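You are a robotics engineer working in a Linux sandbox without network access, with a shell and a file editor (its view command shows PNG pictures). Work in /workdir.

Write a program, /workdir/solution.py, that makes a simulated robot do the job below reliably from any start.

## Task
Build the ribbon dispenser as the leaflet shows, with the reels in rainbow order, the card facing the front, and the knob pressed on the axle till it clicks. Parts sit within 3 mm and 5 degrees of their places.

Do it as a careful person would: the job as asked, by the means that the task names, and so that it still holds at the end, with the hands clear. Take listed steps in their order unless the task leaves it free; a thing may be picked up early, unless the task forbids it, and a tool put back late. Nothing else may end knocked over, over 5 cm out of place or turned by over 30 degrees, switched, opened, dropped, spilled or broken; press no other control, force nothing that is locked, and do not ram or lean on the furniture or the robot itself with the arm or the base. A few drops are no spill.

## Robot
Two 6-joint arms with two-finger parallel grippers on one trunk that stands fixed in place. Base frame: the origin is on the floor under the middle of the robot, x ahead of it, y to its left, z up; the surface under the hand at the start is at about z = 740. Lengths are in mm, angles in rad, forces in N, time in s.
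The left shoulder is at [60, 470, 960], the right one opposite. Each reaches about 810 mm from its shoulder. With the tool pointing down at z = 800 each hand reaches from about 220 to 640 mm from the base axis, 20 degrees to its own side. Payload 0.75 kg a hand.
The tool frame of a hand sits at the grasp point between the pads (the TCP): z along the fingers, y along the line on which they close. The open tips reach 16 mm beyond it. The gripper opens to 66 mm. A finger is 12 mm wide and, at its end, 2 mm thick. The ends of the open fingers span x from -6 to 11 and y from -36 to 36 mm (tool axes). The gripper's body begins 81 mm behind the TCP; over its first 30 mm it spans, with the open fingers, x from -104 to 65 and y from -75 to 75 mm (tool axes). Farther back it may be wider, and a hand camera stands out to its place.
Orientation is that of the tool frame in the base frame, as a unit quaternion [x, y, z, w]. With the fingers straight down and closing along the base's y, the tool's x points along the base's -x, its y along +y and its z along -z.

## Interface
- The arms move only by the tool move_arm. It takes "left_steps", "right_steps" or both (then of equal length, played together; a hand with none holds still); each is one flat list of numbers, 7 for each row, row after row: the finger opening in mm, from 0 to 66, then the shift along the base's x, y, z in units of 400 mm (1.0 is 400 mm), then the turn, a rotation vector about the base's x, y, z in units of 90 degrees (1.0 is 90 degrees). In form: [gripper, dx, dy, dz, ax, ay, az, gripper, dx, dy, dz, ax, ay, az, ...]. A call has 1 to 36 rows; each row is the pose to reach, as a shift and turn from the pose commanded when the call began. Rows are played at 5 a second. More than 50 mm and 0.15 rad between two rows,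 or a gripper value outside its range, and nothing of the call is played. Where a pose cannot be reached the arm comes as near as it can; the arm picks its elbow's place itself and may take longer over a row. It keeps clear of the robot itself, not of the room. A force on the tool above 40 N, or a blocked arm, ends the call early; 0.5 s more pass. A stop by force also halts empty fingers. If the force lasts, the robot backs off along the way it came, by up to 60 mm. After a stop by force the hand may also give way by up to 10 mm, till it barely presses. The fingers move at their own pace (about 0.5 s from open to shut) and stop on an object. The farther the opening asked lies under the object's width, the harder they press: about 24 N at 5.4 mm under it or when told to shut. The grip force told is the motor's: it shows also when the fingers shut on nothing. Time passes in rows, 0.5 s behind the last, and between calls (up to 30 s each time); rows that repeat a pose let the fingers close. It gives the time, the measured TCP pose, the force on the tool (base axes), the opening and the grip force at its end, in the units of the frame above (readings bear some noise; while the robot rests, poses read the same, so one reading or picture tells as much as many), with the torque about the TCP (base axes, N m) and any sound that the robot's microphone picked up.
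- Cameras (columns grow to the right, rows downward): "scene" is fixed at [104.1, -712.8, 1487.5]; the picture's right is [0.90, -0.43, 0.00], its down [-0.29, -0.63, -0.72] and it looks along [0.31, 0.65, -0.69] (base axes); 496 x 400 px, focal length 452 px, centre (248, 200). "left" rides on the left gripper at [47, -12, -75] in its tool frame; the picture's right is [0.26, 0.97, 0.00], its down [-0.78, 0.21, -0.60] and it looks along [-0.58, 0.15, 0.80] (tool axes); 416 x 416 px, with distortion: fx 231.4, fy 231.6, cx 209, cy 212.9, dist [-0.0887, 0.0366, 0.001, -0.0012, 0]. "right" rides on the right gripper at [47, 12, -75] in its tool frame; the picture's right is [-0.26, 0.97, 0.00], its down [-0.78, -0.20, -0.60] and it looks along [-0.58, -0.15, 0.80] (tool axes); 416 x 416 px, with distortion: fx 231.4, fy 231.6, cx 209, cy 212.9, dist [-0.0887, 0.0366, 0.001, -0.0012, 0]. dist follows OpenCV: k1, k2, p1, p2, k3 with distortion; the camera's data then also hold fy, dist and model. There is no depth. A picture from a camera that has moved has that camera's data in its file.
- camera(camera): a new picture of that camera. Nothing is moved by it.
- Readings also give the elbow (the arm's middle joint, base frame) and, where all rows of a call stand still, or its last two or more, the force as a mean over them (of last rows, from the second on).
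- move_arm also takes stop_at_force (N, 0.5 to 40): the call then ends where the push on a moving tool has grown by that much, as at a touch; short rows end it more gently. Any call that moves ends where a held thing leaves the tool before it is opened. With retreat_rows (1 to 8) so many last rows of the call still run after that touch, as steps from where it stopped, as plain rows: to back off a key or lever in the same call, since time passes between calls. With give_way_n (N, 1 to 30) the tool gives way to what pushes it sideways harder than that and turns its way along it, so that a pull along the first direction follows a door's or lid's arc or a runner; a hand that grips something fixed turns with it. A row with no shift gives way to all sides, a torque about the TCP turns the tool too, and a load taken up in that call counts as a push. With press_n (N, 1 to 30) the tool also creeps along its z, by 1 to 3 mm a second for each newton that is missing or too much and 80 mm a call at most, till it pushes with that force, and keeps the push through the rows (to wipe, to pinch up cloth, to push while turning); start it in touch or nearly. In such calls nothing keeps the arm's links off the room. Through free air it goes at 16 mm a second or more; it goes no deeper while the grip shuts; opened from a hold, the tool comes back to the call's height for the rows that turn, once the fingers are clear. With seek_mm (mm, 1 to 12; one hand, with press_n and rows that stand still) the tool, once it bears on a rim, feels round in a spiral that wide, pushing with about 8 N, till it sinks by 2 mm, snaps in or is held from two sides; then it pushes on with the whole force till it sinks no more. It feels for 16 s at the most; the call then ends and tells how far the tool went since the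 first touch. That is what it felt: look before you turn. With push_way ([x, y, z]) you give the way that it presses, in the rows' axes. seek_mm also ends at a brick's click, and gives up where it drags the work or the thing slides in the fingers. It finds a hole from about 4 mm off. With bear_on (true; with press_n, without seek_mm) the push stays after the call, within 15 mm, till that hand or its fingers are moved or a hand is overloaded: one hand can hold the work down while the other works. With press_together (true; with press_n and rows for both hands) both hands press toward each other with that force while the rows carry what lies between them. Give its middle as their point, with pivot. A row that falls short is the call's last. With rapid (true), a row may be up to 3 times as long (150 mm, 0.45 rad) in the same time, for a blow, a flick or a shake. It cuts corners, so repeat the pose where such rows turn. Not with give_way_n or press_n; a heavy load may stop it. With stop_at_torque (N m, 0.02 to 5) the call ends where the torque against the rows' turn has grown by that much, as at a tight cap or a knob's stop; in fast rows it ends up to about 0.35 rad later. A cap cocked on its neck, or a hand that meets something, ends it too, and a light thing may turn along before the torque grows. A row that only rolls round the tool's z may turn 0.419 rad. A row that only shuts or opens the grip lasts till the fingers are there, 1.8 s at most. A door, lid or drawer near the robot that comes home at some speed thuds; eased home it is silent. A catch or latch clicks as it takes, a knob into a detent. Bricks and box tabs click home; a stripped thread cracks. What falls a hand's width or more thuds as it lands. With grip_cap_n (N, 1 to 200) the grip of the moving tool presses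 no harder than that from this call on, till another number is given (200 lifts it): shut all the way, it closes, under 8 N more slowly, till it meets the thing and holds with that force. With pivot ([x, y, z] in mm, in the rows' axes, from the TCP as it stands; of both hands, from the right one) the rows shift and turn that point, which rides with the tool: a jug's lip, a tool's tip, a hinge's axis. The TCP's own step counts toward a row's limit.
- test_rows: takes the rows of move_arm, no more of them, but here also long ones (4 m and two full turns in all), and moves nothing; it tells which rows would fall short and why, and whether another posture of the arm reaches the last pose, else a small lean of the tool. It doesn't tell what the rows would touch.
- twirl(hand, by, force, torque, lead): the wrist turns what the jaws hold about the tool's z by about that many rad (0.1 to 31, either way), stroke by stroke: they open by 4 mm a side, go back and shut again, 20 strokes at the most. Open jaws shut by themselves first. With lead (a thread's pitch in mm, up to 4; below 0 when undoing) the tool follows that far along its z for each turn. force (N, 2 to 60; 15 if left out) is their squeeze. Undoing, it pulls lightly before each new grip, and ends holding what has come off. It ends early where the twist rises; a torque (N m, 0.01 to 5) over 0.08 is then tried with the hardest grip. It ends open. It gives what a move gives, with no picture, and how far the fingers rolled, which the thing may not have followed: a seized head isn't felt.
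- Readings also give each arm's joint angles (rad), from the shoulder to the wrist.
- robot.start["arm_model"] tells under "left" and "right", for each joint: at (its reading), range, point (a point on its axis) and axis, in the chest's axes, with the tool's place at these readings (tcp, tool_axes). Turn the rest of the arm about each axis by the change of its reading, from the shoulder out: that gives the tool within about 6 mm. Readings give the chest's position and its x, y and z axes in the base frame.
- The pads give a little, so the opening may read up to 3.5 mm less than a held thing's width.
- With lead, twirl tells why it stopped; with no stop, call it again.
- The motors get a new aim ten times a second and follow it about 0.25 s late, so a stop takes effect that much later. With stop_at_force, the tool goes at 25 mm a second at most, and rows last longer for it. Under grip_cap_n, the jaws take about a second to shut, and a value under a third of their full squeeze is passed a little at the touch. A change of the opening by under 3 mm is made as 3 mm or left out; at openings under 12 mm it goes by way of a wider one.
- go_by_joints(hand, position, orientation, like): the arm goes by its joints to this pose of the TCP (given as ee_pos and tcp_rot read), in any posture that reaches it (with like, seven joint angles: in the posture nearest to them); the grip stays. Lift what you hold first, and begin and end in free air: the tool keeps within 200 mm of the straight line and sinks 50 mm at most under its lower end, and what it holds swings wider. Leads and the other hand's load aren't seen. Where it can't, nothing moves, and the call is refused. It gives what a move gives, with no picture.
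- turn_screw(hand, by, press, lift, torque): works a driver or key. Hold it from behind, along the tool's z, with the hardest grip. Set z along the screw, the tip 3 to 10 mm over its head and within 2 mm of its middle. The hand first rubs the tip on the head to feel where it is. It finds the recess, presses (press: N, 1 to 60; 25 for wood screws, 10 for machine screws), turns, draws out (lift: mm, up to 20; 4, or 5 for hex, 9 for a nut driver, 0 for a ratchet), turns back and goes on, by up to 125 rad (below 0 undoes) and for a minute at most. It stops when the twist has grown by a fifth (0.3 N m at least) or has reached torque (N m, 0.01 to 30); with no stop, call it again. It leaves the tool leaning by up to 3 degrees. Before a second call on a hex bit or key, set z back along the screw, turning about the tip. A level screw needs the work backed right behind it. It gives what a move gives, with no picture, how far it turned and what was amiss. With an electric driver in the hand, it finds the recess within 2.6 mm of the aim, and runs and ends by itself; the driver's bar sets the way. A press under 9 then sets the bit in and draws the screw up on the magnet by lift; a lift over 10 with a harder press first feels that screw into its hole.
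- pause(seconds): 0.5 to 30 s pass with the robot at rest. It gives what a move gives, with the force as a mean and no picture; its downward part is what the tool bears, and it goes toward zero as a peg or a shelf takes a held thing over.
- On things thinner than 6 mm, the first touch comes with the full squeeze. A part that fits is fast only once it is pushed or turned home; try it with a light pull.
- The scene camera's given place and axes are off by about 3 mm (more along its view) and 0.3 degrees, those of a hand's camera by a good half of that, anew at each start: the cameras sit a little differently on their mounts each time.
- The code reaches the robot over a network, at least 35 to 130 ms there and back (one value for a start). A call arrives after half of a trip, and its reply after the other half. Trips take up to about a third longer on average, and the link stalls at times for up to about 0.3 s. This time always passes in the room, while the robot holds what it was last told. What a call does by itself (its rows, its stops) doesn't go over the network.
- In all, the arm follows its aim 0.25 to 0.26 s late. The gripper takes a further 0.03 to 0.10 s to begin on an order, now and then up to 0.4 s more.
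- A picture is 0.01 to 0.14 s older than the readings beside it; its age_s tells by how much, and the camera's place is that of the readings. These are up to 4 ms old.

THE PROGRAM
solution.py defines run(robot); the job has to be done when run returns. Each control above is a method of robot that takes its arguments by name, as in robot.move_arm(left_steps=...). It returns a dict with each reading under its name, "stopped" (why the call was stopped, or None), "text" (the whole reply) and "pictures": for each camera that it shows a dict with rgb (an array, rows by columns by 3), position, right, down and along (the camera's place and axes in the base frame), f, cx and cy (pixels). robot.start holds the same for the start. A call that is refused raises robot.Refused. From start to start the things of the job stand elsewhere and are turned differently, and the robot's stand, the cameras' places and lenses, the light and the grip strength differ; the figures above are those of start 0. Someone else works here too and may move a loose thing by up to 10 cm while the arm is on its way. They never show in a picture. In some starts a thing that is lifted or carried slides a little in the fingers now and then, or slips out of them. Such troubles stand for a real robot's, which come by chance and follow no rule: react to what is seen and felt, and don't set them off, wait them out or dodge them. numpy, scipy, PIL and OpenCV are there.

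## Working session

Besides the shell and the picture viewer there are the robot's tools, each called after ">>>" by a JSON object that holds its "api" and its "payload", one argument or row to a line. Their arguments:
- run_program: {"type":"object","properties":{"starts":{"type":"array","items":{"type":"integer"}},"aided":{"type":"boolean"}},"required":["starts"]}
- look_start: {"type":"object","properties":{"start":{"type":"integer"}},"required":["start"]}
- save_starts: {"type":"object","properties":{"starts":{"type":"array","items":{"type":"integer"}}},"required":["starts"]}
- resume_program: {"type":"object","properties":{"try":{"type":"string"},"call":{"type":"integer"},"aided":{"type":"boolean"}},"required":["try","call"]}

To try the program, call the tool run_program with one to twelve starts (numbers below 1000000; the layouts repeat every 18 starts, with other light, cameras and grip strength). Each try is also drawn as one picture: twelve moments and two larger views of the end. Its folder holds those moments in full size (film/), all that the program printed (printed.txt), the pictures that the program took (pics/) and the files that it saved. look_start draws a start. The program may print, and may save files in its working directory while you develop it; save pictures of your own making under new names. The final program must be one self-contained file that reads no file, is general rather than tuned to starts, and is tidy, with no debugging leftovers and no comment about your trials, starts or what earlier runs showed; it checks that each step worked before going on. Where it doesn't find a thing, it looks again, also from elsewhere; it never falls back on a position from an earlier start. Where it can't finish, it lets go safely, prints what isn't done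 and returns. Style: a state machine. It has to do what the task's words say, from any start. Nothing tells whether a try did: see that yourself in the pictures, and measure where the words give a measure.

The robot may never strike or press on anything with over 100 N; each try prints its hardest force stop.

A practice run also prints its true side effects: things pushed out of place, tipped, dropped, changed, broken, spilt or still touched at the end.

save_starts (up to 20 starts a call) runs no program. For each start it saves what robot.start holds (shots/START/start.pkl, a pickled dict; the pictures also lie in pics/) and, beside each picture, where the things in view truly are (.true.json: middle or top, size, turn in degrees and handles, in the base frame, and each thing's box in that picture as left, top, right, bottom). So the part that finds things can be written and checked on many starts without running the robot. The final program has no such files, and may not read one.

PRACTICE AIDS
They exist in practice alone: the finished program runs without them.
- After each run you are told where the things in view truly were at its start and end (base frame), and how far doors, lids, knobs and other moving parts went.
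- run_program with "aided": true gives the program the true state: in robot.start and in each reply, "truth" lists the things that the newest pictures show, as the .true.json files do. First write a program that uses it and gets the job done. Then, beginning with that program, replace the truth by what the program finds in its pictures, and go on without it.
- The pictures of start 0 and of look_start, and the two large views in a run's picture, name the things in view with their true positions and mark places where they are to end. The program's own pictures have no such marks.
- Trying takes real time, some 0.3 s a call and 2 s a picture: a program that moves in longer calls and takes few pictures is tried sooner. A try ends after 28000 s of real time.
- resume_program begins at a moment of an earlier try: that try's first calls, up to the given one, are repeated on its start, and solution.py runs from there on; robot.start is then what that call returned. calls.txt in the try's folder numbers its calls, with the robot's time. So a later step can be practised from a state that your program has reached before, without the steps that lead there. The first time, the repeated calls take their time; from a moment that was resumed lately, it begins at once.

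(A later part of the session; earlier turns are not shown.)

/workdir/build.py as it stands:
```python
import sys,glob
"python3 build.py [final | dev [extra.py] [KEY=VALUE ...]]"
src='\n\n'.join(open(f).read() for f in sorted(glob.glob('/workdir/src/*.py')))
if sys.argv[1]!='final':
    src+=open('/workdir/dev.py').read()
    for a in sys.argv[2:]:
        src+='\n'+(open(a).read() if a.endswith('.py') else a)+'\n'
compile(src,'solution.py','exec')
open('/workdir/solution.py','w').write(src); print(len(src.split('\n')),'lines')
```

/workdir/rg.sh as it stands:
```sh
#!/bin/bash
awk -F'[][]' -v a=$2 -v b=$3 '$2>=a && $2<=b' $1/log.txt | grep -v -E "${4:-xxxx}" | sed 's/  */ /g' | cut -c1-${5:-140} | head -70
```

```bash
cd /workdir && ls && wc -l src/* dev.py build.py && ./rg.sh runs/013_start9 40 63 | head -80
```

```text
ba0.py
ba1.py
ba2.py
base.py
build.py
crop.py
dev.py
dry.py
e1.py
e2.py
e3.py
e4.py
e5.py
e6.py
kits.py
lib.py
models.py
mont.py
pics
plot.py
rg.sh
runs
sheet.py
shots
sm.sh
solution.py
src
start0
t1.py
t10.py
t11.py
t12.py
t13.py
t14.py
t15.py
t16.py
t17.py
t18.py
t19.py
t2.py
t20.py
t21.py
t22.py
t23.py
t24.py
t3.py
t4.py
t5.py
t6.py
t7.py
t8.py
t9.py
tmp
vis.py
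x1.py
xlib.py
  140 src/a_geometry.py
  185 src/b_shapes.py
  184 src/c_vision.py
   72 src/d_survey.py
  146 src/e_arm.py
  141 src/f_plan.py
  119 src/g_scene.py
  249 src/h_job.py
  115 dev.py
    9 build.py
 1360 total
[40] glide left by [ 0.1 -1. -4.3] err [-0.6 0.4 -0. ] r[ 0.2 -0. -0. ] lead [ 1. -0.9 -6.1] F [0.1 0.2 3.8] w 34.0
[41] glide left by [ 0.6 -0.4 -4.3] err [-0.9 0.4 -1.1] r[0.2 0.1 0.1] lead [ 1.5 -1.1 -5. ] F [-3.9 1.4 3.1] w 34.0
[42] glide left by [ 0.9 -0.4 -3.3] err [-0.1 0.3 -0.6] r[0.2 0.1 0.1] lead [ 1. -1.1 -5. ] F [-1.4 0.5 3.3] w 34.0
[43] glide left by [ 0.1 -0.3 -3.7] err [ 0.2 -0.1 0.9] r[0.2 0.1 0.1] lead [ 0.7 -0.8 -6.4] F [-2.5 0.7 3.1] w 34.0
[44] glide left by [-0.2 0.1 -5.3] err [ 0.8 -0.3 0.6] r[0.1 0.1 0.1] lead [-0. -0.6 -6.5] F [-0.2 -0.7 2.5] w 34.0
[45] glide left by [-0.8 0.3 -4.9] err [ 0.5 -1.7 0.9] r[-0.3 -0.2 -0.4] lead [-0. 0.8 -7. ] F [ 2.3 -1. 3. ] w 34.0
[46] grip left 0 -> 13.1 32.9 hand moved [-0.7 0.3 -0.5] r[0.1 0.2 0.3]
[47] glide left by [ 0. 0. 10.] err [-2.6 0.6 -3.3] r[0.1 0.5 0.1] lead [ 8.1 -2.8 19. ] F [-0.9 0.7 -5.9] w 13.1
[48] glide left by [ 2.6 -0.6 18.3] err [-1. 0. -1.4] r[-0. 0.1 0. ] lead [ 7.5 -2.3 19.3] F [-0.6 -0.7 -5.3] w 13.1
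[49] glide left by [ 1. -0. 51.4] err [ 1. -0.1 1.2] r[ 0.1 -0.4 0.3] lead [ 4.6 -1.3 18.1] F [ 7.8 -3.7 -2.6] w 13.1
[50] fit REEL score 0.98 n 52 moved [-0.8 -0.2 0.5] r[0.1 1.4 0.6] sd [0.3 0.3 0.6] r[2.9 0.6 0.4] 0.02s
[50] ===== put red reel t=105 real 39
[51] travel left [413.7 -73.8 870.3] margin 30 err [ 0.6 4.1 -0.5] r[-0. 0.5 -0.3]
[52] fit STAND score 0.84 n 1472 moved [ 0.4 -0.2 0.5] r[ 0. -0.1 0.1] sd [0.2 0.2 0.3] r[0.1 0.1 0.1] 0.08s
[52] fit REEL score 0.88 n 54 moved [-0. -0.9 -0.2] r[-0. 0.2 0. ] sd [0.3 0.3 0.5] r[1.5 0.6 0.6] 0.01s
[53] glide left by [ 0.6 -3.6 -13.7] err [-0.9 -0.2 -0.6] r[ 0.4 0.2 -0.1] lead [-0.1 -3.9 0.7] F [-6.4 13.4 1.3] w 13.1
[54] glide left by [ 0.9 0.2 -9.2] err [ 1.5 -3.6 6. ] r[-1. -0.7 0.1] lead [-1.7 -0.5 -7.3] F [ 1.2 -2.7 6.6] w 13.1
[55] glide left by [ -1.5 3.6 -15.2] err [ 2.7 -5.7 15.3] r[-1.5 -1.4 -0.3] lead [ -3.5 3.5 -20. ] F [ 2.5 -6.2 15.3] w 13.1
[56] fit STAND score 0.82 n 1211 moved [ 0.2 -0.1 0.3] r[ 0. -0. 0.1] sd [0.2 0.2 0.3] r[0.1 0.1 0.1] 0.07s
[56] fit REEL score 0.87 n 53 moved [ 0. -1.4 -0.4] r[-0. -0.2 -0.4] sd [0.2 0.2 0.5] r[1.5 0.6 0.4] 0.02s
[57] glide left by [-1.9 5.5 -5.1] err [-1.2 -1. 2. ] r[-0.4 -0.3 -0.2] lead [ -1.7 3. -17.8] F [-6.9 13. 10. ] w 13.1
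[58] glide left by [ 1.2 1. -7. ] err [-0.8 -1.3 6.9] r[-0.5 -0. 0.1] lead [ -1.6 3.9 -23.8] F [-9.2 14.3 13.9] w 13.1
[59] glide left by [ 0.8 1.3 -12. ] err [ 0.5 -2.6 11.7] r[-0.8 -0.4 -0.3] lead [ -2.5 5.9 -32.1] F [-2.4 2.1 18.4] w 13.1
[60] glide left by [ -0.5 2.6 -16.7] err [ 1.9 -3.2 15.2] r[-1.3 -0.9 -0. ] lead [ -4.2 8.4 -43. ] F [-5.4 7.4 22.7] w 13.1
[61] glide left by [ -1.9 3.2 -20.3] err [ 1.6 -4.2 17.1] r[-1.4 -1. -0. ] lead [ -5.5 12.5 -56.2] F [-4.2 3.5 27.9] w 13.1
[62] glide left by [ -1.6 4.2 -22.2] err [ 2. -5.5 20.1] r[-1.6 -1.2 -0.2] lead [ -7.7 18.4 -73.4] F [-7.6 8.9 35. ] w 13.1
[63] fit STAND score 0.80 n 1224 moved [-0.2 -0.5 0.3] r[ 0. -0. 0.2] sd [0.2 0.2 0.3] r[0.1 0.1 0.1] 0.07s
[63] fit REEL score 0.52 n 61 moved [0.5 0.3 0.1] r[ 0. -2.2 1.5] sd [0.2 0.4 0.6] r[1.5 0.5 0.7] 0.11s
[63] Traceback (most recent call last):
```

```bash
cd /workdir && cat src/h_job.py
```

```text
# ---------------------------------------------------------------- the job

RAINBOW = {'red': (161, 51, 52), 'orange': (207, 115, 44), 'yellow': (224, 173, 60), 'green': (64, 102, 49),
           'teal': (66, 143, 140), 'blue': (56, 85, 145), 'purple': (104, 65, 123), 'pink': (190, 110, 130)}


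def hues(colours):
    """Colours without their brightness, and without the cast that they have in common."""
    logs = np.log(np.array(colours, float) + 8)
    logs -= logs.mean(1, keepdims=True)
    return logs - logs.mean(0)


def viewpoint(arm, target, distance, heading, tilt):
    """The hand's pose that has the target in the half of the picture that the fingers leave free."""
    T = hand_turn(heading * DEG, tilt * DEG)
    return shift(*(target - apply(T @ arm.mount, unit([0, -0.45, 1]) * distance))) @ T


class Job:
    def __init__(self, robot):
        self.rig = Rig(robot)
        self.scene, self.survey = Scene(self.rig), self.rig.survey
        self.left, self.right = self.rig.arms

    def run(self, state):
        while state:
            state = self.enter(state)

    def enter(self, state):
        return state()

    # ------------------------------------------------------------ looking

    def park(self, arm):
        arm.travel(shift(260, 400 * arm.side, 990) @ hand_turn(0, 0))

    def overviews(self, arm):
        for x, y, distance, heading, tilt in ((470, 170, 470, -15, 22), (480, 300, 430, 0, 22), (450, 30, 400, -35, 25),
                                              (540, 230, 380, -5, 30), (440, -60, 380, -45, 30)):
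            target = np.array([x + 30 * (arm.side < 0), y * arm.side - 60 * (arm.side < 0), TABLE])
            arm.travel(viewpoint(arm, target, distance, heading * arm.side, tilt))
            yield arm.look()

    def viewpoints(self, arm, target, distance):
        """Poses from which the arm can look at a target, the easiest first."""
        away = target - shoulder(arm.side)
        outward = np.arctan2(away[1], away[0]) / DEG
        views = [(abs(aside) / 3 + abs(tilt - 20), viewpoint(arm, target, distance, outward + aside, tilt))
                 for aside in range(-75, 76, 15) for tilt in range(0, 51, 10)]
        limit = self.survey.place('left mat')[0, 3] + 110
        return [T for _, T in sorted(views, key=lambda view: view[0])
                if margin(arm.side, T) > 10 and T[2, 3] > 860 and T[0, 3] < limit]

    def look_around(self):
        for arm in self.rig.arms:
            self.park(arm)
        for arm in self.rig.arms:
            mat = arm.name + ' mat'
            for picture in self.overviews(arm):
                for name in (mat, 'stand'):
                    if name not in self.scene.found:
                        self.scene.search(arm, picture, name)
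                if mat in self.scene.found:
                    break
            else:
                raise Trouble(f'the {mat} was not found')
            self.park(arm)
        return self.calibrate

    def calibrate(self):
        """Looks at the mats and the stand from several sides, and tells the reels by their colours."""
        colours = {reel: [] for reel in self.scene.reels}
        for arm in self.rig.arms:
            for name, distance in ((arm.name + ' mat', 280), ('stand', 260)):
                middle = apply(self.survey.place(name), PLACES[name].middle)
                views = self.viewpoints(arm, middle, distance)
                chosen = views[:1]
                while 0 < len(chosen) < 3:
                    chosen.append(max(views, key=lambda T: min(norm(offset(T, other)[:3]) for other in chosen)))
                for T in chosen:
                    arm.travel(T)
                    picture = arm.look()
                    if (self.scene.locate(arm, picture, name) or self.scene.search(arm, picture, name)) and name == 'left mat':
                        for reel in colours:
                            colours[reel] += self.scene.ribbon_colour(arm, picture, reel)
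            self.park(arm)
        if not all(colours.values()):
            raise Trouble('not all reels were seen')
        seen = hues([np.median(samples, 0) for samples in colours.values()])
        order = linear_sum_assignment(norm(hues(list(RAINBOW.values()))[:, None] - seen, axis=2) ** 2)[1]
        reels = [self.scene.reels[k] for k in order]
        for k, (colour, reel) in enumerate(zip(RAINBOW, reels)):
            reel.name, reel.seat = f'{colour} reel', shift(PITCH * (k - 3.5), AXLE_Y, AXLE_Z)
        reels[0].kind = reels[-1].kind = END_REEL_KIND
        self.todo = reels + self.scene.parts[8:]
        return self.choose

    def see(self, arm, place, part=None, cov=None):
        """Takes a picture and finds a place in it, and a part."""
        picture = arm.look()
        found = self.scene.locate(arm, picture, place)
        return found and (part is None or self.scene.inspect(arm, picture, part, cov))

    # ------------------------------------------------------------ the order of work

    def ease(self, part):
        """The function that gives, for poses of the stand, the margin with which a part can be put in."""
        ways = part.kind.ways(part.arm.side, self.scene.pose(part))
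        if not ways:
            raise Trouble(f'the {part.name} is out of reach')
        return lambda stands: np.max([part.kind.ease(part.arm.side, stands @ part.seat, hold, part.kind.stations)
                                      for _, _, hold in ways], 0)

    def choose(self):
        if not self.todo:
            return None
        if self.ease(self.todo[0])(self.survey.place('stand')) < 0:
            return self.drag_stand
        return self.take

    def use(self, arm):
        """Clears the other arm out of the way."""
        other = self.right if arm is self.left else self.left
        if other.hand[1, 3] * other.side < 380:
            self.park(other)
        return arm

    # ------------------------------------------------------------ moving the stand

    def drag_stand(self):
        """Drags the stand by an end plate to where the hands reach it."""
        floor = Floor(self.survey.place('left mat'), self.survey.place('right mat'))
        side, hold, end = plan_drag(floor, self.survey.place('stand'), [self.ease(part) for part in self.todo])
        arm = self.use(self.left if side > 0 else self.right)
        arm.opening = WIDE
        arm.travel(raised(self.survey.place('stand') @ hold, 100))
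        for height in (60, 42):
            self.survey.loosen('stand', 1, 0.5)
            self.see(arm, 'stand')
            arm.glide(raised(self.survey.place('stand') @ hold, height))
        arm.lower(self.survey.place('stand') @ hold, 0, 7)
        arm.grip(0, 4)
        self.survey.loosen('stand', 2, 2)
        self.see(arm, 'stand')
        stand = self.survey.place('stand')
        grip, now = inv(stand) @ arm.hand, np.array([stand[0, 3], stand[1, 3], yaw_of(stand)])
        d = np.r_[end[:2] - now[:2], wrapped(end[2] - now[2])]
        for share in np.linspace(0, 1, int(norm(d * [1, 1, 150]) / 30) + 2):
            arm.glide(flat_pose(*(now + d * share), HEIGHTS['stand'] + 3) @ grip)
        arm.glide(flat_pose(*end, HEIGHTS['stand']) @ grip)
        arm.grip(WIDE)
        self.survey.put('stand', arm.hand @ inv(grip), 4, 3)
        arm.rise(12, 30, 60, 100)
        self.see(arm, 'stand')
        return self.choose

    # ------------------------------------------------------------ the parts

    def take(self):
        part = self.todo[0]
        arm, kind, holder = self.use(part.arm), part.kind, part.holder
        seat = self.survey.place('stand') @ part.seat
        _, hold, self.hold = min(kind.ways(arm.side, self.scene.pose(part)), key=lambda way: way[0] - min(
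            kind.ease(arm.side, seat, way[2], kind.stations), 20) / 2)

        def goal():
            T = self.scene.pose(part)
            return flat_pose(T[0, 3], T[1, 3], yaw_of(T), T[2, 3]) @ hold

        arm.opening = WIDE
        arm.travel(raised(goal(), max(kind.lift, 70)))
        for height in (42, 26):
            if not self.see(arm, holder, part, spread(1.5, 1.5)):
                raise Trouble(f'the {part.name} is not where it was')
            arm.glide(raised(goal(), height))
            arm.opening = kind.width + 20
        arm.lower(goal(), 0, 5)
        arm.grip(0, 4)
        if not kind.width - 3.6 < arm.width < kind.width + 2:
            raise Trouble(f'the {part.name} was missed')
        self.scene.hand_over(part, arm)
        part.at[1, 3] -= (part.at @ np.r_[hold[:3, 3], 1])[1]
        arm.rise(10, 25, kind.lift)
        if not self.scene.inspect(arm, arm.look(), part, spread(3, 1.5)):
            raise Trouble(f'the {part.name} is not in the hand')
        return self.put

    def carried_to(self, part, target):
        """The pose of the hand that has the part at a target, held about as planned."""
        return part.kind.like(target, target @ self.hold @ part.at) @ inv(part.at)

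    def miss(self, part, target):
        """How far the part's bottom lies from where it would at the target, along the target's axes."""
        now = part.kind.like(self.scene.pose(part), target)
        feet = part.shape.corners[part.shape.corners[:, 2] == part.shape.low[2]]
        return np.abs(apply(inv(target) @ now, feet) - feet).max(0)

    def put(self):
        part = self.todo[0]
        arm, kind = part.arm, part.kind
        aside = shift(-0.7 * np.sign(part.seat[0, 3]) * kind.drops)

        def target():
            return self.survey.place('stand') @ aside @ part.seat

        def goal():
            return self.carried_to(part, target())

        def watch():
            self.survey.loosen('stand', 0.5, 0.3)
            if not self.see(arm, 'stand', part, spread(1.5, 0.7)):
                raise Trouble(f'the stand or the {part.name} is not where it was')

        arm.travel(raised(goal(), kind.lift))
        watch()
        arm.glide(raised(goal(), kind.lift - 15))
        for attempt in range(5):
            for height, step in ((kind.gate + 26, 12), (kind.gate + 10, 5.5)):
                arm.lower(goal(), height, step)
                watch()
            arm.lower(goal(), kind.gate)
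            log('GATE', part.name, self.miss(part, target()))
            if (self.miss(part, target())[:2] < np.array(kind.play) * (1 + 0.1 * attempt)).all():
                if kind.drops:
                    break
                arm.lower(goal(), 0.5)
                for _ in range(3):
                    if arm.hand[2, 3] > goal()[2, 3] + 2:
                        arm.glide(goal())
                watch()
                log('DOWN', part.name, self.miss(part, target()))
                if self.miss(part, target())[2] < 3.5:
                    break
            arm.rise(10, kind.gate + 45 - (arm.hand[2, 3] - goal()[2, 3]))
        else:
            raise Trouble(f'the {part.name} did not go in')
        arm.grip(arm.width + 6)
        part.holder, part.at = 'stand', kind.like(part.seat, inv(self.survey.place('stand')) @ self.scene.pose(part))
        arm.rise(10, 22)
        arm.opening = WIDE
        arm.rise(28)
        self.survey.loosen('stand', 1, 0.5)
        if not self.see(arm, 'stand', part, spread(2, 1.5)):
            raise Trouble(f'the {part.name} is not in its seat')
        log('SEATED', part.name, showd(difference(kind.like(part.seat, part.at), part.at)))
        arm.rise(30)
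        self.todo.pop(0)
        return self.choose
```

```bash
cd /workdir && cat src/a_geometry.py src/b_shapes.py
```

```text
"""Builds the ribbon dispenser with two arms and their hand cameras.

Everything is found by fitting edge models of the parts to the pictures.  The same pictures calibrate the
arms.  A state machine takes the leaflet's steps in order and checks each part where it has been put.
Lengths are in mm, angles in rad, poses are 4 x 4 matrices.
"""
from collections import namedtuple
from dataclasses import dataclass

import cv2
import numpy as np
from numpy.linalg import inv, norm
from scipy.optimize import linear_sum_assignment
from scipy.spatial import cKDTree
from scipy.spatial.transform import Rotation

TABLE = 740.0
DEG = np.pi / 180
X, Y, Z = np.eye(3)


class Trouble(Exception):
    """A step did not work."""


# ---------------------------------------------------------------- geometry

def unit(v):
    return np.asarray(v, float) / norm(v)


def dot(a, b):
    return (a * b).sum(-1)


def pose(rotation=None, position=(0, 0, 0)):
    T = np.eye(4)
    if rotation is not None:
        T[:3, :3] = rotation
    T[:3, 3] = position
    return T


def shift(x=0.0, y=0.0, z=0.0):
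    return pose(None, (x, y, z))


def turn(vector):
    return pose(cv2.Rodrigues(np.array(vector, float))[0])


def flat_pose(x, y, yaw, z=TABLE):
    """An upright pose, or an array of them."""
    T = np.zeros(np.shape(yaw) + (4, 4)) + np.eye(4)
    T[..., 0, 0], T[..., 0, 1], T[..., 1, 0], T[..., 1, 1] = np.cos(yaw), -np.sin(yaw), np.sin(yaw), np.cos(yaw)
    T[..., 0, 3], T[..., 1, 3], T[..., 2, 3] = x, y, z
    return T


def yaw_of(T):
    return np.arctan2(T[1, 0], T[0, 0])


def wrapped(angle):
    return (angle + np.pi) % (2 * np.pi) - np.pi


def rotation_vector(T):
    return Rotation.from_matrix(T[:3, :3]).as_rotvec()


def motion(d):
    """The pose that turns by d[:3] and shifts by d[3:]."""
    return shift(*d[3:]) @ turn(d[:3])


def difference(A, B):
    """The d with B = A @ motion(d)."""
    D = inv(A) @ B
    return np.r_[rotation_vector(D), D[:3, 3]]


def between(A, B, share):
    return A @ motion(difference(A, B) * share)


def apply(T, points):
    return np.asarray(points, float) @ T[:3, :3].T + T[:3, 3]


def spread(turns, shifts):
    """The covariance of a pose, from standard deviations in degrees and mm."""
    return np.diag(np.r_[np.ones(3) * turns * DEG, np.ones(3) * shifts] ** 2)


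def hand_turn(heading, tilt):
    """Fingers down and tilted towards the heading, which is also where the camera looks."""
    return turn(Z * heading) @ turn(Y * (np.pi - tilt))


# ---------------------------------------------------------------- kinematics of an arm

UPPER_ARM, FOREARM, WRIST_TO_TCP, ELBOW_BEND = 305.9, 300.0, 199.7, 0.1974
JOINT_LOW = np.array([-3.05, -1.81, 0.04, -3.05, 0.25, -3.05])
JOINT_HIGH = np.array([3.05, 1.22, 3.10, 3.05, 2.19, 3.05])
FLANGE, TCP_TO_TIPS = turn(Y * np.pi / 2), shift(0.5, 0, 18)
EASY_REACH = 588.0


def shoulder(side):
    return np.array([60.0, 470.0 * side, 960.0])


def forward(side, q):
    elbow = shift(*shoulder(side)) @ turn(Z * q[0]) @ turn(Y * (q[1] + ELBOW_BEND)) @ shift(z=UPPER_ARM)
    wrist = elbow @ turn(Y * (q[2] - ELBOW_BEND - np.pi / 2)) @ shift(FOREARM)
    return wrist @ turn(X * q[3]) @ turn(Y * q[4]) @ turn(X * q[5]) @ shift(WRIST_TO_TCP) @ FLANGE


def inverse(side, T):
    """The joints that put the TCP at T (one pose or many), and how far the wrist is then from the shoulder."""
    across, closing, along = T[..., :3, 0], T[..., :3, 1], T[..., :3, 2]
    x, y, z = np.moveaxis(T[..., :3, 3] - WRIST_TO_TCP * along - shoulder(side), -1, 0)
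    stretch = np.sqrt(x * x + y * y + z * z)
    d = np.clip(stretch, 20, UPPER_ARM + FOREARM - 0.01)
    waist, lean = np.arctan2(y, x), np.arctan2(np.hypot(x, y), z)
    upper = lean - np.arccos((UPPER_ARM ** 2 + d * d - FOREARM ** 2) / (2 * UPPER_ARM * d)) - ELBOW_BEND
    fore = lean + np.arccos((FOREARM ** 2 + d * d - UPPER_ARM ** 2) / (2 * FOREARM * d))
    ahead = np.stack([np.cos(waist) * np.sin(fore), np.sin(waist) * np.sin(fore), np.cos(fore)], -1)
    left = np.stack([-np.sin(waist), np.cos(waist), 0 * waist], -1)
    roll = np.arctan2(dot(left, along), -dot(np.cross(ahead, left), along))
    pitch = np.arccos(np.clip(dot(ahead, along), -1, 1))
    return np.stack([waist, upper, fore - upper, roll, pitch, np.arctan2(dot(ahead, closing), -dot(ahead, across))], -1), stretch


def margin(side, T):
    """By how many mm the finger tips are within easy reach at T.  A joint near its limit counts as no reach."""
    q, stretch = inverse(side, T @ inv(TCP_TO_TIPS))
    free = np.minimum(q - JOINT_LOW, JOINT_HIGH - q).min(-1) - 0.12
    return np.minimum(np.minimum(EASY_REACH - stretch, stretch - 240), free * 300)
# ---------------------------------------------------------------- edge models

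class Solid:
    """A convex body, lofted through rings of points."""

    def __init__(self, rings, smooth=False, drawn=True):
        rings = np.array(rings, float)
        m, n, _ = rings.shape
        self.corners = rings.reshape(-1, 3)
        faces = [range(n), range((m - 1) * n, m * n)]
        faces += [[a * n + i, a * n + (i + 1) % n, (a + 1) * n + (i + 1) % n, (a + 1) * n + i]
                  for a in range(m - 1) for i in range(n)]
        planes = []
        for face in faces:
            p = self.corners[list(face)]
            middle = p.mean(0)
            normal = unit(np.cross(p - middle, np.roll(p, -1, 0) - middle).sum(0))
            normal *= np.sign(normal @ (middle - self.corners.mean(0)))
            planes.append(np.r_[normal, normal @ middle])
        self.planes = np.array(planes)
        normals = self.planes[:, :3]
        walls = normals[2:].reshape(m - 1, n, 3)
        self.edges = []
        for a in range(m if drawn else 0):
            for i in range(n):
                self.edges.append((rings[a, i], rings[a, (i + 1) % n], walls[a - 1, i] if a else normals[0],
                                   walls[a, i] if a < m - 1 else normals[1], False))
                if a < m - 1:
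                    self.edges.append((rings[a, i], rings[a + 1, i], walls[a, i - 1], walls[a, i], smooth))


def ring(profile, axis, at):
    return np.insert(np.array(profile, float), axis, at, axis=1)


def rectangle(a0, a1, b0, b1):
    return [(a0, b0), (a1, b0), (a1, b1), (a0, b1)]


def circle(a, b, radius, n=32):
    angles = np.arange(n) * 2 * np.pi / n
    return np.c_[np.cos(angles), np.sin(angles)] * radius * (1 + 3.3 / n ** 2) + (a, b)


def mirrored(half, middle=0.0):
    return [(middle + a, b) for a, b in half] + [(middle - a, b) for a, b in half[::-1]]


def prism(profile, axis, low, high):
    return Solid([ring(profile, axis, low), ring(profile, axis, high)])


def box(x0, x1, y0, y1, z0, z1):
    return prism(rectangle(x0, x1, y0, y1), 2, z0, z1)


def block(x, y, half_x, half_y, z0, z1):
    return box(x - half_x, x + half_x, y - half_y, y + half_y, z0, z1)


def lathe(steps, axis=0, centre=(0, 0), n=32, drawn=True):
    return Solid([ring(circle(*centre, radius, n), axis, at) for at, radius in steps], True, drawn)


def marking(loop, normal):
    """The edges of a loop that is drawn on a face."""
    return [(a, b, normal, normal, False) for a, b in zip(loop, np.roll(loop, -1, 0))]


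class Shape:
    """Points along the edges of a rigid thing, with the bodies that can hide them."""

    def __init__(self, solids, markings=(), step=2.0):
        rows = []
        for a, b, face1, face2, smooth in [e for s in solids for e in s.edges] + [e for m in markings for e in m]:
            n = max(1, round(norm(b - a) / step))
            rows += [np.r_[a + (b - a) * (k + 0.5) / n, unit(b - a), face1, face2, smooth] for k in range(n)]
        rows = np.array(rows)
        self.points, self.along, self.face1, self.face2 = (rows[:, k:k + 3] for k in (0, 3, 6, 9))
        self.smooth = rows[:, 12] > 0
        self.planes = np.vstack([s.planes for s in solids]).astype(np.float32)
        self.first_plane = np.cumsum([0] + [len(s.planes) for s in solids[:-1]])
        corners = np.vstack([s.corners for s in solids])
        self.low, self.high = corners.min(0), corners.max(0)
        self.middle, self.radius = (self.low + self.high) / 2, norm(self.high - self.low) / 2
        self.corners = np.array(np.meshgrid(*zip(self.low, self.high))).reshape(3, -1).T

    def hides(self, eye, points, skin):
        """Which points lie behind the shape, shrunk by skin, as seen from the eye."""
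        rays = points - eye
        near = norm(np.cross(rays, self.middle - eye), axis=1) < (self.radius + 2) * norm(rays, axis=1)
        slope = rays[near].astype(np.float32) @ self.planes[:, :3].T
        slope[np.abs(slope) < 1e-6] = 1e-6
        cut = (self.planes[:, 3] - skin - self.planes[:, :3] @ eye).astype(np.float32) / slope
        enter = np.maximum.reduceat(np.where(slope < 0, cut, 0), self.first_plane, axis=1)
        leave = np.minimum.reduceat(np.where(slope > 0, cut, 1), self.first_plane, axis=1)
        near[near] = (np.maximum(enter, 0) < np.minimum(leave, 1)).any(1)
        return near


# The stand's x runs along the axle to the right, its y to the back; its origin is under its middle.
AXLE_Y, AXLE_Z, DECK, PLATE_IN, PLATE_OUT, PLATE_TOP = 21.0, 38.7, 13.7, 95.3, 105.3, 69.7
PITCH, PIN_X, PIN_Y, POST_TOP, SLOT_Y = 25.0, 100.0, -25.0, 27.5, -47.0
STAND_FEET, MAT_TOP = 1.5, 7.0


def stand_shape():
    solids = [block(0, 0, 107.6, 54.6, 0, DECK), block(0, SLOT_Y, 31.4, 4.3, DECK, 20.8)]
    markings = [marking(ring(rectangle(-29.3, 29.3, SLOT_Y - 2.1, SLOT_Y + 2.1), 2, 20.8), Z)]
    plate = mirrored([(30, DECK), (30, 49.5), (25, 61.6), (12, PLATE_TOP)], AXLE_Y)
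    hole = circle(AXLE_Y, AXLE_Z, 4.5, 12)
    for s in (-1, 1):
        solids += [prism(plate, 0, s * PLATE_IN, s * PLATE_OUT),
                   block(0, AXLE_Y + s * 20.7, PLATE_IN, 2.15, DECK, 20.5),
                   block(s * PIN_X, PIN_Y, 5.9, 5.9, DECK, POST_TOP),
                   lathe([(POST_TOP, 2.4), (35.7, 2.4), (38.7, 1.5)], 2, (s * PIN_X, PIN_Y), 12)]
        markings += [marking(ring(hole, 0, s * PLATE_IN), -s * X), marking(ring(hole, 0, s * PLATE_OUT), s * X)]
        for x in np.arange(-3, 4) * PITCH + s * 3.3:
            rib = [(x - 1.5, DECK), (x + 1.5, DECK), (x + 1.5, 22.2), (x, 24.7), (x - 1.5, 22.2)]
            solids.append(prism(rib, 1, AXLE_Y - 18.55, AXLE_Y + 18.55))
    return Shape(solids, markings)


def reel_shape():
    solids = [lathe([(-6, 24), (6, 24)], drawn=False)] + [lathe([(s * 5.95, 25), (s * 7.05, 25)]) for s in (-1, 1)]
    return Shape(solids, [marking(ring(circle(0, 0, radius, 24), 0, s * 7.05), s * X)
                          for radius in (19, 11, 7.9) for s in (-1, 1)])


def divider_shape():
    body = mirrored([(26, -16), (26, 16.8), (14.7, 36.7), (7.4, 45)])
    return Shape([prism(body, 0, -1.5, 1.5), box(-1.5, 1.5, -17.5, 17.5, -25, -16)],
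                 [marking(ring(circle(0, 0, 5.8, 16), 0, s * 1.5), s * X) for s in (-1, 1)])


AXLE_LENGTH = 224.0
STAND, REEL, DIVIDER = stand_shape(), reel_shape(), divider_shape()
AXLE = Shape([lathe([(-AXLE_LENGTH, 1.4), (2.4 - AXLE_LENGTH, 3.8), (0, 3.8)]), lathe([(0, 10.9), (15.6, 10.9), (18, 8.2)])])
KNOB = Shape([lathe([(-20, 8.4), (-17.5, 11), (0, 11)])], [marking(ring(circle(0, 0, 4.4, 12), 0, 0), X)])
BAR = Shape([block(0, 0, 106, 6, 0, 8)], [marking(ring(circle(s * PIN_X, 0, 3, 12), 2, 8), Z) for s in (-1, 1)])
CARD = Shape([block(0, 0, 27.5, 1, 0, 28)], [marking(ring(rectangle(-25.5, 25.5, 24, 26.1), 1, -1), -Y)])

# Each mat has the axes of a stand that faces the robot.  The homes are where the parts lie on it.
REEL_HOMES = [shift(x, y, 32) for y in (-47.5, 47.5) for x in (-90, -30, 30, 90)]
DIVIDER_HOMES = [shift(38 * k, 0, 32) for k in range(-3, 4)]
KNOB_HOME, CARD_HOME = shift(75, -132.8, 18.1), shift(-60.6, -133.5, MAT_TOP)
AXLE_HOME, BAR_HOME = shift(103, -90.6, 23.2), shift(0, -165, 15.9)
LEFT_MAT = Shape([box(-144.9, 134.8, -178.4, 101.3, 0, MAT_TOP), block(-60.6, -133.5, 31.4, 4, MAT_TOP, 15.9)]
                 + [block(65, -132.8 + s * 11, 6.8, 1.5, MAT_TOP, 10.1) for s in (-1, 1)]
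                 + [block(*home[:2, 3], 10.8, 22, MAT_TOP, 14) for home in REEL_HOMES], step=3)
RIGHT_MAT = Shape([box(-139.8, 139.8, -229.8, 49.8, 0, MAT_TOP)]
                  + [block(*home[:2, 3], 4.65, 21.5, MAT_TOP, 15.9) for home in DIVIDER_HOMES]
                  + [block(x, -90.6, 4, 7.1, MAT_TOP, 24.3) for x in (-69.8, 60)]
                  + [block(x, -165, 3.9, 11.9, MAT_TOP, 15.9) for x in (-60, 60)], step=3)

# The hand's frame has the tool's axes, with its origin between the finger tips.
CAMERA_MOUNT = {1: motion([-0.5442, -0.4186, 1.2641, 46.7, -13, -93.6]),
                -1: motion([-0.4484, -0.5827, 1.7593, 46.7, 13, -93.6])}
FINGER_EDGES = np.array([[[-1.98, -0.45, -1.94], [-24.26, 5.76, -63.47]], [[3.35, -0.25, 0.43], [-3.41, -0.14, -0.62]],
                         [[5.46, -0.03, -0.54], [13.85, 18.22, -42.31]], [[0.9, 1.67, -20.43], [-14.88, 6.0, -64.54]]])
FINGER_BARS = [[(4, 0.5), (-3.6, 0), (-10, -18), (8.5, -18)], [(-1, -17), (-10, -17), (-28, -72), (-18, -72)],
               [(8.5, -17), (-2.5, -17), (6, -59), (15, -51)], [(15, -50), (6, -58), (14, -76), (29, -72), (27, -60)],
               [(-28, -68), (22, -68), (22, -80), (-40, -90)]]


def finger_edges(opening):
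    """Points on the fingers' outlines, and the edges' directions there."""
    points, along = [], []
    for s in (-1, 1):
        for a, b in (FINGER_EDGES + Y * opening / 2) * (1, s, 1):
            n = round(norm(b - a) / 2)
            points += [a + (b - a) * (k + 0.5) / n for k in range(n)]
            along += [unit(b - a)] * n
    return np.array(points), np.array(along)


def finger_bodies(opening):
    """The fingers as convex clouds of points."""
    share = np.linspace(0, 1, 6)[:, None, None]
    for s in (-1, 1):
        for bar in FINGER_BARS:
            corners = np.array([(x, s * (opening / 2 + y), z) for x, z in bar for y in (-0.1 * z - 0.4, 1 - 0.42 * z)])
            yield (corners * share + np.roll(corners, 2, 0) * (1 - share)).reshape(-1, 3)
```

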